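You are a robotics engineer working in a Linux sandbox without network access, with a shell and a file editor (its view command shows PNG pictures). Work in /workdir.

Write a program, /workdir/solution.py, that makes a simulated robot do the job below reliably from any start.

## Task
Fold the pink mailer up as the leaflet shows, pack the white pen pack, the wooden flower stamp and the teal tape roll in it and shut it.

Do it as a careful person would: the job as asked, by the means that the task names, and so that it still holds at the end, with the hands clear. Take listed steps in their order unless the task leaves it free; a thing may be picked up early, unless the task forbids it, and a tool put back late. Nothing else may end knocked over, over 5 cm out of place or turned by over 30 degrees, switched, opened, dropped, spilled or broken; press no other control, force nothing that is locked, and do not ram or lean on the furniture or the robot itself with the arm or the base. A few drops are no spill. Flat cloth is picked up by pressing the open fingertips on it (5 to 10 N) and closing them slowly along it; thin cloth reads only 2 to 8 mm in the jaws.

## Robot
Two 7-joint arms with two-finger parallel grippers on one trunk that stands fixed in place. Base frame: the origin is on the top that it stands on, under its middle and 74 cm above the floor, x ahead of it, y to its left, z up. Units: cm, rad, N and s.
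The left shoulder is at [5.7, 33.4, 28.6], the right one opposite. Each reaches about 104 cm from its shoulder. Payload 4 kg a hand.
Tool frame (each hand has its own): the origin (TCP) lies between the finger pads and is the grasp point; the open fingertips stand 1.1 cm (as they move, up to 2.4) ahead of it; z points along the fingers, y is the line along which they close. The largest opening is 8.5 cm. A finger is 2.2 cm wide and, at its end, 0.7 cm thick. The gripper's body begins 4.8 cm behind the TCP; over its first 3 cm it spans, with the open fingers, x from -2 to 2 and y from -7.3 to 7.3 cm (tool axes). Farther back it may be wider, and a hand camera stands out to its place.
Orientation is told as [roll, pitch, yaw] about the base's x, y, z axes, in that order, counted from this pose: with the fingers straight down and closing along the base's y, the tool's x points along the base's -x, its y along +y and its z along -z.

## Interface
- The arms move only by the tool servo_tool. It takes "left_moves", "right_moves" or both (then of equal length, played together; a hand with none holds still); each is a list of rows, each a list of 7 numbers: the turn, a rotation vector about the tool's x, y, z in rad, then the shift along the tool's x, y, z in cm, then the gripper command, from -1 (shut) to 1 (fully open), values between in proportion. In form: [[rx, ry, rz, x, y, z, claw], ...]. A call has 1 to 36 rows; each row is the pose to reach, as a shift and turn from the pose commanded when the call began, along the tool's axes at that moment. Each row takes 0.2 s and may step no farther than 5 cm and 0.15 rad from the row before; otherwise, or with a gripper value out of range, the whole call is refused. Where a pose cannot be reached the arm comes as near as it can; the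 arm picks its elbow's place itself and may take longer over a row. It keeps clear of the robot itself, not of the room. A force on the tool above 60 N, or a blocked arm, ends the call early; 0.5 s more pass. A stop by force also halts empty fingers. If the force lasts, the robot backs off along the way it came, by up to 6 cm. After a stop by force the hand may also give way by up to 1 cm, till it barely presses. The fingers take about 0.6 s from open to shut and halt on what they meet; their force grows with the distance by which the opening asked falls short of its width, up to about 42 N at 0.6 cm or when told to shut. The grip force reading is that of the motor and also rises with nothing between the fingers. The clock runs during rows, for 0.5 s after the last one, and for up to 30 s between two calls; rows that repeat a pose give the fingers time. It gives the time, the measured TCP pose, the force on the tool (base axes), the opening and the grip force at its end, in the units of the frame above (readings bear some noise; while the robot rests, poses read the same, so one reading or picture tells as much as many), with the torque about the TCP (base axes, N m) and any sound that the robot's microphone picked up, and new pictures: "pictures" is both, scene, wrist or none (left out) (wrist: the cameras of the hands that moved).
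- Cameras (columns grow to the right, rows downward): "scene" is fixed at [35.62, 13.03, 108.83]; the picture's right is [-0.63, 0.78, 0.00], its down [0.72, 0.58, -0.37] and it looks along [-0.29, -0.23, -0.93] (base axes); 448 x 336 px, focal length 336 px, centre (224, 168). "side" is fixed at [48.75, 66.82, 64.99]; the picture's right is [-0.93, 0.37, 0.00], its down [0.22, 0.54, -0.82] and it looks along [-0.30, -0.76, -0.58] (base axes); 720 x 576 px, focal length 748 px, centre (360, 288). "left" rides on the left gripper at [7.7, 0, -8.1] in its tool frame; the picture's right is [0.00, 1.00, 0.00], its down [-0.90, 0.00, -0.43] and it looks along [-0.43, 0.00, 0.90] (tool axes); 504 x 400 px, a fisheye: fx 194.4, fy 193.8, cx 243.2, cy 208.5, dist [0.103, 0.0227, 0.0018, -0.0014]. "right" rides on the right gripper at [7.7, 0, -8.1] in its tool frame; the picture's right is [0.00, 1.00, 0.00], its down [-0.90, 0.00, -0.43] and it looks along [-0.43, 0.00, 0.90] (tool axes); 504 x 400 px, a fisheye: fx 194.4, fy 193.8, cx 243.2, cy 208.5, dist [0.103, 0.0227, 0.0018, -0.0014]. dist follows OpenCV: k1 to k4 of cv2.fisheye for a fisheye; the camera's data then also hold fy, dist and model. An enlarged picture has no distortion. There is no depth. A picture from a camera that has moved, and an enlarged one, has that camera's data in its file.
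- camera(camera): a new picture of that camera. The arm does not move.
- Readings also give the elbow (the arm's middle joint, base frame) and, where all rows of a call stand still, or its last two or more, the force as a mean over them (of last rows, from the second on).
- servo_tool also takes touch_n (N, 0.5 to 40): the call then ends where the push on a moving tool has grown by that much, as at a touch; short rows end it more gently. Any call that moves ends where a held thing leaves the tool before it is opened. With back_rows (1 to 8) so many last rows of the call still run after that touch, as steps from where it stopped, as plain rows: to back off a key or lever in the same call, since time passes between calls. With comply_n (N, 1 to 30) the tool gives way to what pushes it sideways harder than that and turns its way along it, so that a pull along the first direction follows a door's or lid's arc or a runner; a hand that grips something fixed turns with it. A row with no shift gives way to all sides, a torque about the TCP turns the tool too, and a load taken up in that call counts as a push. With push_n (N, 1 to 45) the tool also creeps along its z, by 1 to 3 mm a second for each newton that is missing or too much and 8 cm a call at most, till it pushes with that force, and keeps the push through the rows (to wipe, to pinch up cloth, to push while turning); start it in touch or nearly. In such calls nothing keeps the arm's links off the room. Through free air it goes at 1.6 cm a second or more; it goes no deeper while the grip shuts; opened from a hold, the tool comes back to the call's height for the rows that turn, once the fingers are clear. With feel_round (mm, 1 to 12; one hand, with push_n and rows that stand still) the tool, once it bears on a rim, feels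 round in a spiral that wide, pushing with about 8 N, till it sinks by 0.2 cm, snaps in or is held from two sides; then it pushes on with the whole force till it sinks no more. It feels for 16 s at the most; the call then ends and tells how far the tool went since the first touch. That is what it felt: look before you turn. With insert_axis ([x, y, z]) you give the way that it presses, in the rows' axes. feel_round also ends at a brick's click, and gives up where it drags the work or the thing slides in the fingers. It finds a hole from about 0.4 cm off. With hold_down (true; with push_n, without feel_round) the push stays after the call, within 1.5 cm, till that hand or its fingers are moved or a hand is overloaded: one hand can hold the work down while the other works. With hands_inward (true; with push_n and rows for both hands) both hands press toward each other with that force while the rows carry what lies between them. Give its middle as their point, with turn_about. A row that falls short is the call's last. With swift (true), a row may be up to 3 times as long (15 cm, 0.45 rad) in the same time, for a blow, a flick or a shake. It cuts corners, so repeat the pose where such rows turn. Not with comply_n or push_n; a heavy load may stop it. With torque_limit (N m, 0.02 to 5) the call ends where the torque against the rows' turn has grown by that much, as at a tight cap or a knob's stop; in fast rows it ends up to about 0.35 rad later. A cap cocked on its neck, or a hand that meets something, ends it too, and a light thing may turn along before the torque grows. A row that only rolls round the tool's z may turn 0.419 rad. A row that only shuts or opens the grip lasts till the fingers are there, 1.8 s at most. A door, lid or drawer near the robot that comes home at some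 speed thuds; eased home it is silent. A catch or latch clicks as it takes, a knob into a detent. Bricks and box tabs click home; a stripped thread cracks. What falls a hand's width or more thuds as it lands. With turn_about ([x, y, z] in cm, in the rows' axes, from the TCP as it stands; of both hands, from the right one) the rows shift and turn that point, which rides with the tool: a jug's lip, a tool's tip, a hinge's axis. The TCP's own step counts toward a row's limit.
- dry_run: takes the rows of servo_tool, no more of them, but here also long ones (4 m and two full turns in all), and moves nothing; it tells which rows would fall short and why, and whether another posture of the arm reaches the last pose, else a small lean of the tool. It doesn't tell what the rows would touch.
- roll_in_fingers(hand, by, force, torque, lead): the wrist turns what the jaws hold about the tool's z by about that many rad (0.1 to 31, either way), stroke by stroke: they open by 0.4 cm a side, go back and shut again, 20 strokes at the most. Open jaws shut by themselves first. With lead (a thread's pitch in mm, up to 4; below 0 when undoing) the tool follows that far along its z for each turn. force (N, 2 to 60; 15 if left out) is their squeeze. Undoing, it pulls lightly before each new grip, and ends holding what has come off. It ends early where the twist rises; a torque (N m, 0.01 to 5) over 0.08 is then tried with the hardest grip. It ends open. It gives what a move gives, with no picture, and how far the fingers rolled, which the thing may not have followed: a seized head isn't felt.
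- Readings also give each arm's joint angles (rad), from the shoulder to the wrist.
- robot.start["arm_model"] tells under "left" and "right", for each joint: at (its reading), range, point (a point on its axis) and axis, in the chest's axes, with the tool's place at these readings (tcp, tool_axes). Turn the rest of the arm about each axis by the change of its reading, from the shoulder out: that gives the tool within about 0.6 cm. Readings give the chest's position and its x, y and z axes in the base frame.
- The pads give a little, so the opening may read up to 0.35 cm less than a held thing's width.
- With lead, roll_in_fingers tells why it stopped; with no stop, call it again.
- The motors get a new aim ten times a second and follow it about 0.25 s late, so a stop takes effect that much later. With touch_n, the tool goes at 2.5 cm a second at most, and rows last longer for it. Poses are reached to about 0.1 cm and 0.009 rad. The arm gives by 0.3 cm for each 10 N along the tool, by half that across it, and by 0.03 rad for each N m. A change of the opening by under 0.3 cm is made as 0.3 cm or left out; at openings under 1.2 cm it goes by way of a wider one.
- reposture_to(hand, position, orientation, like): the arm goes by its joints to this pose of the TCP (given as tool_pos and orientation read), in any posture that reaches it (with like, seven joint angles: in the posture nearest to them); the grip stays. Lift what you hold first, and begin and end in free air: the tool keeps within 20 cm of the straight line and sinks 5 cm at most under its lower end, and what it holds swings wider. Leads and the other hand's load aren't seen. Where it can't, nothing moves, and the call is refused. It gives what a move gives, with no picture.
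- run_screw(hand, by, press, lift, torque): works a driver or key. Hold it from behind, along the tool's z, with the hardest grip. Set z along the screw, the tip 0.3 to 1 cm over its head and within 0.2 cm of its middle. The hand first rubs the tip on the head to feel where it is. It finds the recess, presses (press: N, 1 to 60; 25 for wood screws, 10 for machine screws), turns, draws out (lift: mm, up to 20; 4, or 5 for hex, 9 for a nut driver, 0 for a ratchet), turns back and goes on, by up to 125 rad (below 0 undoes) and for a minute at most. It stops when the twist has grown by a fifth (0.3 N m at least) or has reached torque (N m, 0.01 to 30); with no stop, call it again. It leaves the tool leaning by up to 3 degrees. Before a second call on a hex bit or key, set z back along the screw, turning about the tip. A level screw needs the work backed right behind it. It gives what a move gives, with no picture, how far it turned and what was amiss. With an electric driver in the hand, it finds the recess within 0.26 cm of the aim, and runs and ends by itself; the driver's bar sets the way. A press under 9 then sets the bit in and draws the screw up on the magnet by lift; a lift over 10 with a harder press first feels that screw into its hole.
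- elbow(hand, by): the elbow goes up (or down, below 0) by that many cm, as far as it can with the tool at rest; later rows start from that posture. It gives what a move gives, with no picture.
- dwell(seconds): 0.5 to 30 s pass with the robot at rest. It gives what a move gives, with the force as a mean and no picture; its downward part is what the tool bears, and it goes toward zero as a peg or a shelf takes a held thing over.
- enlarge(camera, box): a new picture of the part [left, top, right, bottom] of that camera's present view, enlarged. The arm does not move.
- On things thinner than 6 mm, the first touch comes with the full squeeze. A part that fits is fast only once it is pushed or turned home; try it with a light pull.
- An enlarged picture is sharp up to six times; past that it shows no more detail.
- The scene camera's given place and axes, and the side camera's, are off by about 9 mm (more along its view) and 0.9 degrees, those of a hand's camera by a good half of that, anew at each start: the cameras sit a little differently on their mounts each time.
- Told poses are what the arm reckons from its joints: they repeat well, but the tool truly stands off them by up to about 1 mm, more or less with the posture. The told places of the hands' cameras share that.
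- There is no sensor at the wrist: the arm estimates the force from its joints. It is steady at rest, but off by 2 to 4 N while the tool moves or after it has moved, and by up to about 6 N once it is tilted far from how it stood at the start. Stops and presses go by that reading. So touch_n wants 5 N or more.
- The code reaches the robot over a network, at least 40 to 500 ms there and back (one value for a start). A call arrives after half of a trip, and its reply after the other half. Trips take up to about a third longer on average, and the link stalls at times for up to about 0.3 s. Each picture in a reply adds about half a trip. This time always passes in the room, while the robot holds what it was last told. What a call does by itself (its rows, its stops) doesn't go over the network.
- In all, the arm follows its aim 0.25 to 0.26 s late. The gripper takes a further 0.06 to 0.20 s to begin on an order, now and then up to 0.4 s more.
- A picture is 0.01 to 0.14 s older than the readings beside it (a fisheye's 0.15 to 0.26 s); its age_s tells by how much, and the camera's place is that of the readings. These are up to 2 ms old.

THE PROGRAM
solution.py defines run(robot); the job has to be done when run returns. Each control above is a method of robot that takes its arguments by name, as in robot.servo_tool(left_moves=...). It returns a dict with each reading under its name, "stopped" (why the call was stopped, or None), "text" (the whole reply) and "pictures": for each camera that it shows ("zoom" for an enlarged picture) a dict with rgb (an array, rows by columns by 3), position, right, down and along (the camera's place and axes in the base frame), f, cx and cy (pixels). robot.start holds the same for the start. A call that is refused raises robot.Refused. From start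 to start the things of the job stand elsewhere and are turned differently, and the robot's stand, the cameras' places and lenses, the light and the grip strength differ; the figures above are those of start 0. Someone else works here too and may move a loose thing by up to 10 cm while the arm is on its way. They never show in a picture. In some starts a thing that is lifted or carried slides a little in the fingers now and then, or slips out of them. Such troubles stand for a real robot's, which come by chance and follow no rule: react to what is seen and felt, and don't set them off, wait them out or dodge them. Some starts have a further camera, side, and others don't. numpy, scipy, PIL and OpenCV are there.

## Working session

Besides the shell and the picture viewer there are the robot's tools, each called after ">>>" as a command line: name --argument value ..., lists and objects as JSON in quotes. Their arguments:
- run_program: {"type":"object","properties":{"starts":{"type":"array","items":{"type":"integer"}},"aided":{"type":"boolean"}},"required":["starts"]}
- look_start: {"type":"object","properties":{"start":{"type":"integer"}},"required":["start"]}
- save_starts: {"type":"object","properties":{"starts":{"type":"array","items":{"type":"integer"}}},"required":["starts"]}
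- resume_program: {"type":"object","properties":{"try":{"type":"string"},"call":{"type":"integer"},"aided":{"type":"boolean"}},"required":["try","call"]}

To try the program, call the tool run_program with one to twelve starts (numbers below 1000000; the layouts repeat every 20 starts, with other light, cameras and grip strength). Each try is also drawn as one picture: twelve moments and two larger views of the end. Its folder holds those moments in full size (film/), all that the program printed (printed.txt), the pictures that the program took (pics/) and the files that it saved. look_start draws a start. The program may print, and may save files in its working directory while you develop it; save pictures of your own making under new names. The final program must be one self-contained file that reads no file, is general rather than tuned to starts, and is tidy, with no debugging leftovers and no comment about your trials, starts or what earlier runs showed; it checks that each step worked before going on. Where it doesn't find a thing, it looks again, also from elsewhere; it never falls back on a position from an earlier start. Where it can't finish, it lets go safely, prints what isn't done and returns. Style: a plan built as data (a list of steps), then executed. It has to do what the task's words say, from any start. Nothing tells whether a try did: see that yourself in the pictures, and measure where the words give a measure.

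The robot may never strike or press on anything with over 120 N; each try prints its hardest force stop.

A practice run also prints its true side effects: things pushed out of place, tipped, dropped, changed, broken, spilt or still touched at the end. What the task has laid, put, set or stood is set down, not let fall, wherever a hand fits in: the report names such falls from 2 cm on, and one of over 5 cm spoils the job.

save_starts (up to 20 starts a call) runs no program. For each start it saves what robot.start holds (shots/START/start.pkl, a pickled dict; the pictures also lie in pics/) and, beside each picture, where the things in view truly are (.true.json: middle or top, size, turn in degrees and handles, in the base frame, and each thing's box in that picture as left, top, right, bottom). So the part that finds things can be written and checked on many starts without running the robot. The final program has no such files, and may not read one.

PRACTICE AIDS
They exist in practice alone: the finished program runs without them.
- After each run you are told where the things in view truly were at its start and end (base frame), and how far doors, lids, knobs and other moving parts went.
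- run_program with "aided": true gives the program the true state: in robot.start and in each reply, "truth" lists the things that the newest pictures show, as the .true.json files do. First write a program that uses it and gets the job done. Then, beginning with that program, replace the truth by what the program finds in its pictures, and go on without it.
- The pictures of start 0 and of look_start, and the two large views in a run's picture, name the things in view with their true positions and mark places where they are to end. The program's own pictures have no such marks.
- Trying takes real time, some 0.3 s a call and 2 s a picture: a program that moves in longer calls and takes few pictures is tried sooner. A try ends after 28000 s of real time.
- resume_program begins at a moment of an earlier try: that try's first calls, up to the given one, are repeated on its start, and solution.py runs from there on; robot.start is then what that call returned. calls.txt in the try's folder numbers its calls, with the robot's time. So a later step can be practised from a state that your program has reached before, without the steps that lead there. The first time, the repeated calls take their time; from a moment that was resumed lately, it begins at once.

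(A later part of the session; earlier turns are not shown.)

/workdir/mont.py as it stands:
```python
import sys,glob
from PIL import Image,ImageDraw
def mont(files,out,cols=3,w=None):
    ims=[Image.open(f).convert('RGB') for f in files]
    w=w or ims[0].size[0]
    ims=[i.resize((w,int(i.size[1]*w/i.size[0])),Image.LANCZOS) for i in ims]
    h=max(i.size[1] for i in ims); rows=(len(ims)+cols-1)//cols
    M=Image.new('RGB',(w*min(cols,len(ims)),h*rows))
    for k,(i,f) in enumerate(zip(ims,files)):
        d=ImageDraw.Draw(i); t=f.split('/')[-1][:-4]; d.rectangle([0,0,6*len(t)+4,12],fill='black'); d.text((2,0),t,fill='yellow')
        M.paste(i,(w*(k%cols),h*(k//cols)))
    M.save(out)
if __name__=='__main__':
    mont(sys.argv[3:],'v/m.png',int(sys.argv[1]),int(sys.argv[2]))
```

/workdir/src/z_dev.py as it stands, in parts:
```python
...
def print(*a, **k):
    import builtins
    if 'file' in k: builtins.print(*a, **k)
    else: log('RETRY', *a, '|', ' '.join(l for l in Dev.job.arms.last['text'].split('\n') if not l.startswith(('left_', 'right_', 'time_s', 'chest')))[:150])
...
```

```bash
cd /workdir && python3 - <<'E'
import difflib
def load(p):
    L=[l.split() for l in open(p+'/calls.txt')]
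    return L
ref=load('runs/086_start466915')
for p in ['runs/085_start301600','runs/086_start499978']:
    a=load(p)
    print(p,len(a))
    sm=difflib.SequenceMatcher(None,[' '.join(x[3:]) for x in ref],[' '.join(x[3:]) for x in a],autojunk=False)
    for op in sm.get_opcodes():
        if op[0]!='equal': print('  ',op, a[min(op[3],len(a)-1)][1])
E
ls runs/086_start499978/pics | grep png | tr '\n' ' '; echo; ls runs/085_start301600/pics | grep png | tr '\n' ' '; grep -n "PLAN\|Trying again" -A0 solution.py; tail -90 solution.py
```

```text
runs/085_start301600 502
   ('insert', 159, 159, 159, 165) 298.6
   ('delete', 219, 221, 225, 225) 389.9
   ('insert', 238, 238, 242, 245) 407.6
   ('insert', 296, 296, 303, 304) 484.7
   ('insert', 335, 335, 343, 374) 533.2
   ('delete', 409, 411, 448, 448) 655.1
   ('delete', 450, 451, 487, 487) 718.5
runs/086_start499978 504
   ('insert', 25, 25, 25, 26) 58.9
   ('insert', 159, 159, 160, 166) 302.4
   ('insert', 206, 206, 213, 216) 377.9
   ('insert', 289, 289, 299, 330) 473.5
   ('delete', 409, 411, 450, 450) 651.2
   ('delete', 450, 451, 489, 489) 712.4
000_left.png 000_right.png 000_scene.png 000_side.png 005_zoom.png 006_zoom.png 007_left.png 008_right.png 016_zoom.png 017_zoom.png 018_left.png 019_right.png 021_zoom.png 022_zoom.png 023_left.png 025_right.png 028_zoom.png 029_zoom.png 030_left.png 032_right.png 041_zoom.png 042_zoom.png 043_left.png 044_right.png 062_zoom.png 063_zoom.png 064_left.png 065_right.png 069_zoom.png 070_zoom.png 071_left.png 072_right.png 083_zoom.png 084_zoom.png 085_left.png 086_right.png 093_zoom.png 094_zoom.png 095_left.png 096_right.png 100_zoom.png 101_zoom.png 102_left.png 103_right.png 117_zoom.png 118_zoom.png 119_left.png 120_right.png 125_zoom.png 126_zoom.png 127_left.png 128_right.png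 134_zoom.png 135_zoom.png 136_left.png 137_right.png 143_zoom.png 144_zoom.png 145_left.png 146_right.png 147_left.png 153_zoom.png 154_zoom.png 155_left.png 156_right.png 157_left.png 163_zoom.png 164_zoom.png 165_left.png 166_right.png 172_zoom.png 173_zoom.png 174_left.png 175_right.png 198_zoom.png 199_zoom.png 200_left.png 201_right.png 207_zoom.png 208_zoom.png 209_left.png 210_right.png 216_zoom.png 217_zoom.png 218_left.png 219_right.png 225_zoom.png 226_zoom.png 227_left.png 228_right.png 229_right.png 235_zoom.png 236_zoom.png 237_left.png 238_right.png 239_right.png 244_zoom.png 245_zoom.png 246_left.png 247_right.png 267_zoom.png 268_zoom.png 269_left.png 270_right.png 276_zoom.png 277_zoom.png 278_left.png 279_right.png 281_zoom.png 282_zoom.png 283_left.png 284_right.png 290_zoom.png 291_zoom.png 292_left.png 294_zoom.png 295_zoom.png 296_left.png 301_left.png 303_zoom.png 304_zoom.png 305_left.png 306_right.png 310_zoom.png 311_zoom.png 312_left.png 313_right.png 315_left.png 320_zoom.png 321_zoom.png 322_left.png 323_right.png 324_left.png 327_zoom.png 328_zoom.png 329_left.png 330_right.png 336_zoom.png 337_zoom.png 338_left.png 339_right.png 340_left.png 342_zoom.png 343_zoom.png 344_left.png 345_right.png 350_zoom.png 351_zoom.png 352_left.png 354_zoom.png 355_zoom.png 356_left.png 362_left.png 369_zoom.png 370_zoom.png 371_left.png 372_right.png 374_zoom.png 375_zoom.png 376_left.png 377_right.png 383_zoom.png 384_zoom.png 385_left.png 387_zoom.png 388_zoom.png 389_left.png 394_left.png 396_zoom.png 397_zoom.png 398_left.png 399_right.png 403_zoom.png 404_zoom.png 405_left.png 406_right.png 407_left.png 413_zoom.png 414_zoom.png 415_left.png 416_right.png 417_left.png 420_zoom.png 421_zoom.png 422_left.png 423_right.png 428_zoom.png 429_zoom.png 430_left.png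 432_zoom.png 433_zoom.png 434_left.png 440_left.png 442_zoom.png 443_zoom.png 444_left.png 445_right.png 449_zoom.png 450_zoom.png 451_left.png 452_right.png 453_left.png 458_zoom.png 459_zoom.png 460_left.png 461_right.png 462_left.png 466_zoom.png 467_zoom.png 468_left.png 469_right.png 475_zoom.png 476_zoom.png 477_left.png 478_right.png 479_zoom.png 480_zoom.png 481_left.png 482_right.png 487_zoom.png 488_zoom.png 489_left.png 490_right.png 497_zoom.png 498_zoom.png 499_left.png 500_right.png 503_zoom.png 504_zoom.png 505_left.png 506_right.png 507_zoom.png 508_zoom.png 509_left.png 510_right.png 515_zoom.png 516_zoom.png 517_left.png 518_right.png 528_zoom.png 529_zoom.png 530_left.png 531_right.png 543_zoom.png 544_zoom.png 545_left.png 546_right.png 547_zoom.png 549_zoom.png 550_left.png 551_right.png 
000_left.png 000_right.png 000_scene.png 000_side.png 004_zoom.png 005_zoom.png 006_left.png 007_right.png 015_zoom.png 016_zoom.png 017_left.png 018_right.png 020_zoom.png 022_zoom.png 023_left.png 024_right.png 027_zoom.png 029_zoom.png 030_left.png 031_right.png 039_zoom.png 040_zoom.png 041_left.png 042_right.png 059_zoom.png 060_zoom.png 061_left.png 063_right.png 066_zoom.png 067_zoom.png 068_left.png 069_right.png 080_zoom.png 081_zoom.png 082_left.png 083_right.png 091_zoom.png 092_zoom.png 093_left.png 094_right.png 097_zoom.png 098_zoom.png 099_left.png 100_right.png 115_zoom.png 116_zoom.png 117_left.png 118_right.png 123_zoom.png 124_zoom.png 125_left.png 126_right.png 132_zoom.png 133_zoom.png 134_left.png 135_right.png 141_zoom.png 142_zoom.png 143_left.png 144_right.png 145_left.png 151_zoom.png 152_zoom.png 153_left.png 154_right.png 155_left.png 161_zoom.png 162_zoom.png 163_left.png 164_right.png 169_zoom.png 170_zoom.png 171_left.png 172_right.png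 196_zoom.png 197_zoom.png 198_left.png 199_right.png 205_zoom.png 206_zoom.png 207_left.png 208_right.png 214_zoom.png 215_zoom.png 216_left.png 217_right.png 222_zoom.png 223_zoom.png 224_left.png 225_right.png 227_right.png 232_zoom.png 233_zoom.png 234_left.png 235_right.png 236_right.png 242_zoom.png 243_zoom.png 244_left.png 245_right.png 260_zoom.png 261_zoom.png 262_left.png 263_right.png 268_zoom.png 269_zoom.png 270_left.png 271_right.png 273_zoom.png 274_zoom.png 275_left.png 277_right.png 285_zoom.png 286_zoom.png 288_right.png 290_zoom.png 291_zoom.png 292_right.png 297_right.png 299_zoom.png 300_zoom.png 301_left.png 302_right.png 307_zoom.png 308_zoom.png 309_left.png 310_right.png 311_right.png 316_zoom.png 317_zoom.png 318_left.png 319_right.png 320_right.png 323_zoom.png 324_zoom.png 325_left.png 326_right.png 332_zoom.png 333_zoom.png 334_left.png 335_right.png 336_left.png 338_zoom.png 339_zoom.png 340_left.png 341_right.png 348_zoom.png 349_zoom.png 350_right.png 352_zoom.png 353_zoom.png 354_right.png 359_right.png 361_zoom.png 362_zoom.png 363_left.png 364_right.png 368_zoom.png 369_zoom.png 370_left.png 371_right.png 372_right.png 378_zoom.png 379_zoom.png 380_left.png 381_right.png 382_right.png 385_zoom.png 386_zoom.png 387_left.png 388_right.png 393_zoom.png 394_zoom.png 395_left.png 397_zoom.png 398_zoom.png 399_left.png 405_left.png 412_zoom.png 413_zoom.png 414_left.png 415_right.png 417_zoom.png 418_zoom.png 419_left.png 420_right.png 425_zoom.png 426_zoom.png 427_left.png 429_zoom.png 430_zoom.png 431_left.png 437_left.png 439_zoom.png 440_zoom.png 441_left.png 442_right.png 446_zoom.png 447_zoom.png 448_left.png 449_right.png 450_left.png 455_zoom.png 456_zoom.png 457_left.png 458_right.png 459_left.png 464_zoom.png 465_zoom.png 466_left.png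 467_right.png 472_zoom.png 473_zoom.png 474_left.png 475_right.png 476_zoom.png 477_zoom.png 478_left.png 479_right.png 484_zoom.png 485_zoom.png 486_left.png 487_right.png 494_zoom.png 495_zoom.png 496_left.png 497_right.png 500_zoom.png 501_zoom.png 502_left.png 503_right.png 504_zoom.png 505_zoom.png 506_left.png 507_right.png 512_zoom.png 513_zoom.png 514_left.png 515_right.png 525_zoom.png 526_zoom.png 527_left.png 528_right.png 541_zoom.png 542_zoom.png 543_left.png 544_right.png 545_zoom.png 546_zoom.png 547_left.png 548_right.png 1270:                print(f"Trying again: {why}")
--
1299:PLAN = [
--
1323:    for k, (what, action, *arguments) in enumerate(PLAN):
--
1327:            print(f"Could not {what}: {why}. Not done: {'; '.join(step[0] for step in PLAN[k:])}.")
        self.go("left", on_lid(-3.3, 9, 15), step=0.4)
        self.rise("left", 9)
        self.release()
        for hand in HANDS:
            self.arms.go_home(hand, None, 18)
        self.state.update(lid=90, flap=90)
        self.observe()
        require(went_home and not self.sticks_out(), "the lid is not shut")

    def sticks_out(self):
        """Whether two cameras see card outside the shut box's outline."""
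        corners = list(product(np.linspace(-1, 1, 5), (-1, 0, 1), (0, 1)))
        inner, outer = (np.array([self.point((SHUT + margin) * corner) for corner in corners]) for margin in (0.7, 3.5))
        return sum(view.overhang(Mailer, inner, outer) > 1 for view in self.eyes.look(self.point(4 * Z), 20)) >= 2

    # ------------------------------------------------------------ mishaps

    def attempt(self, action, *arguments):
        """Do a step. Where it fails, free the hands, look at the mailer from their homes, and try again."""
        for count in range(1, TRIES + 1):
            try:
                if count > 1:
                    self.let_go(keep_hold=count < TRIES)
                    self.observe({name: self.state[name] for name in FOLDS if name in self.state}, radius=8 * count)
                return action(self, *arguments)
            except Failed as why:
                if count == TRIES:
                    raise
                print(f"Trying again: {why}")

    def let_go(self, keep_hold=False):
        """Put back what is carried and take the hands home. One that holds the front wall upright may stay."""
        if self.carrying:
            hand, thing, grip = self.carrying
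            if self.gripped(hand, thing):
                for pose in (self.porch(self.arms.aim[hand]), self.porch(grip), grip._replace(p=grip.p + 2.5 * Z)):
                    self.arms.travel(hand, pose, 15, laden=True)
                self.go(hand, grip, touch_n=6, step=0.3)
            self.carrying = None
        holder = self.pressing or self.pinching
        for hand in sorted(HANDS, key=lambda hand: hand == holder):
            gap = self.arms.measured(hand).gap
            if keep_hold and hand == self.pinching and self.state["front"] > 84 and 0.12 < gap < 0.7:
                continue
            with suppress(Failed):
                if hand == holder:
                    self.release()
                elif gap > self.arms.aim[hand].gap + 0.12:
                    self.rise(hand, 0, min(gap + 2, FULL))
                if np.linalg.norm(self.arms.aim[hand].p[:2] - HOME[hand][:2]) > 3:
                    self.withdraw(hand, 5)
                self.arms.go_home(hand, None, 28 if self.where(hand)[1] > 4 else 16)
            if self.arms.aim[hand].p[2] > 12:
                self.arms.reposture(hand, Pose(vec(*HOME[hand]), tool(-20 * MIRROR[hand]), self.arms.aim[hand].gap))


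ENDS = ((1, "first"), (-1, "second"))
PLAN = [
    ("find the mailer", Job.survey),
    ("pry up the front wall", Job.pry_front),
    ("crease the back wall", Job.crease_back),
    ("stand the back wall up", Job.raise_back),
    *[step for s, end in ENDS for step in (
        (f"hold the front wall up for the {end} end", Job.hold_front, s),
        (f"fold in the {end} front ear", Job.fold_ear, s, "front"),
        (f"fold in the {end} back ear", Job.fold_ear, s, "back"),
        (f"right the back wall for the {end} end", Job.right_back, s),
        (f"roll the {end} side wall over its ears", Job.roll_side, s))],
    ("set the open box ready", Job.set_down),
    ("pack the white pen pack", Job.pack, PEN),
    ("make room beside the pen pack", Job.make_room),
    ("pack the wooden flower stamp", Job.pack, STAMP),
    ("pack the teal tape roll", Job.pack, TAPE),
    *[(f"fold in the {end} wing", Job.fold_wing, -s) for s, end in ENDS],
    ("crease the flap", Job.crease_flap),
    ("shut the lid", Job.shut_lid),
]


def run(robot):
    job = Job(robot)
    for k, (what, action, *arguments) in enumerate(PLAN):
        try:
            job.attempt(action, *arguments)
        except Failed as why:
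            print(f"Could not {what}: {why}. Not done: {'; '.join(step[0] for step in PLAN[k:])}.")
            with suppress(Failed):
                job.let_go()
            return
    print("The mailer is folded, packed and shut.")
```

View /workdir/runs/086_start499978/film.png

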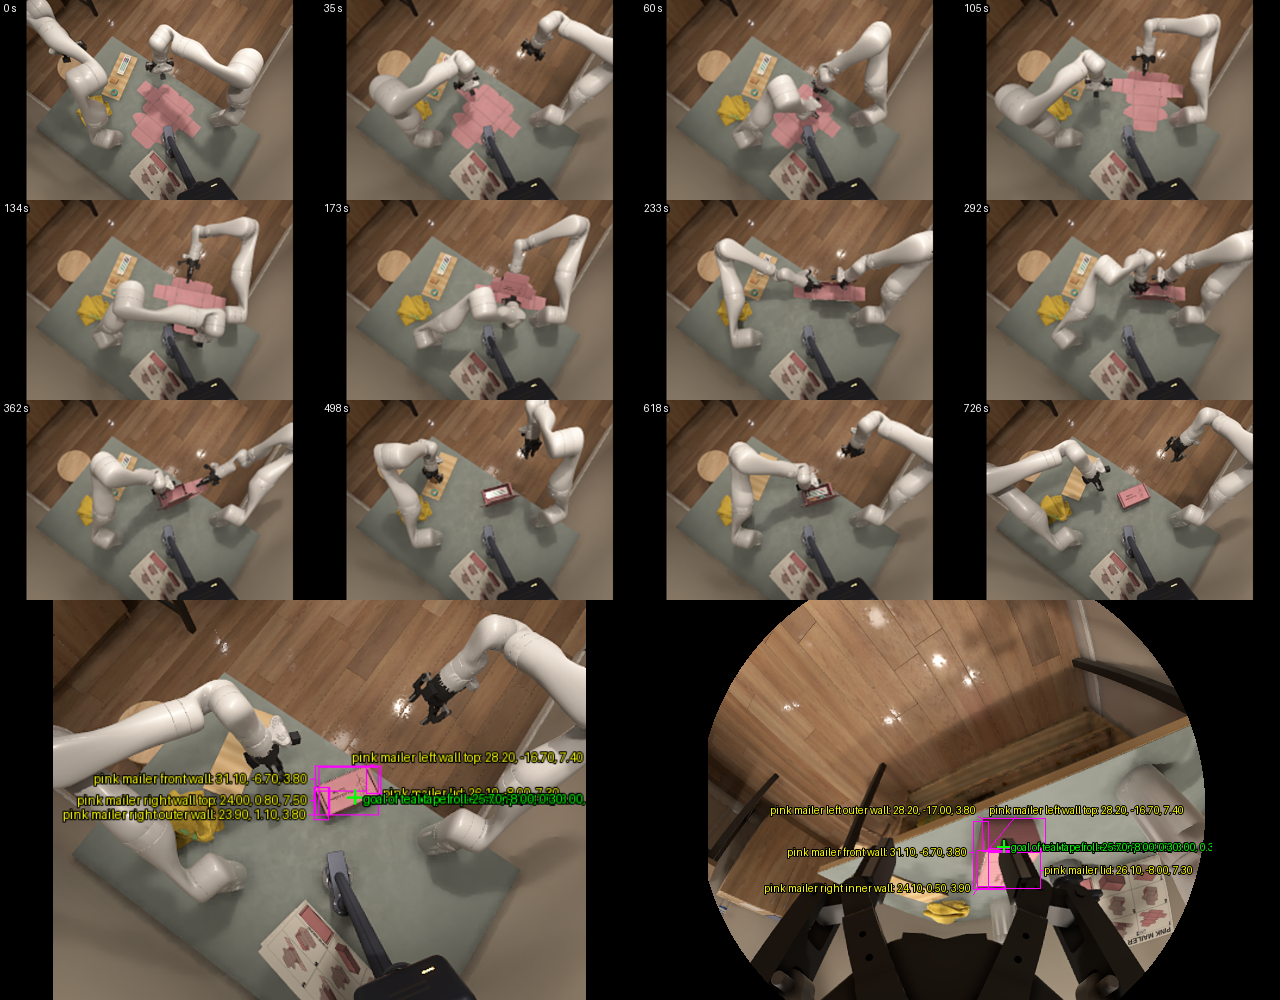

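```bash
cd /workdir && A=runs/086_start499978/pics; B=runs/085_start301600/pics; python3 mont.py 4 380 $A/356_left.png $A/362_left.png $A/385_left.png $A/394_left.png $B/399_left.png $B/405_left.png $B/427_left.png $B/437_left.png; cmp solution.py runs/086_start499978/solution.py && echo same; grep -n "open(\|np.load\|pickle\|truth\|imread" solution.py
```

```text
same
```

View /workdir/v/m.png

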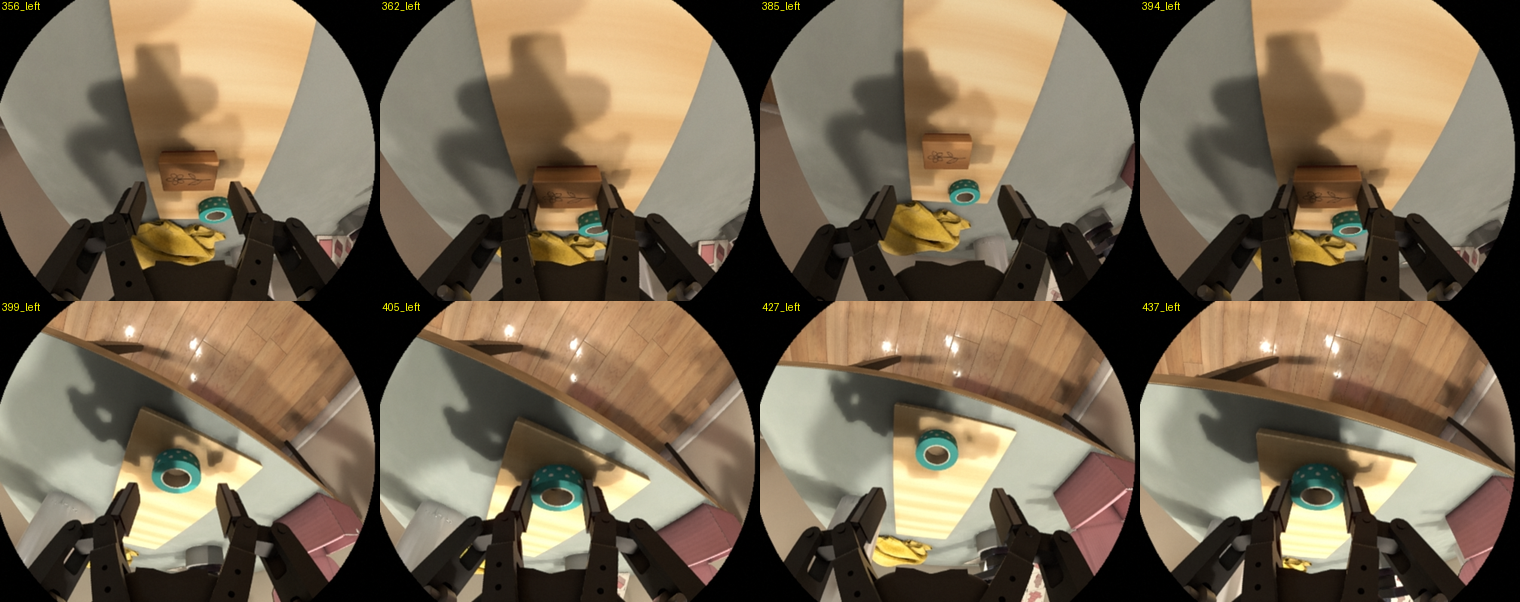

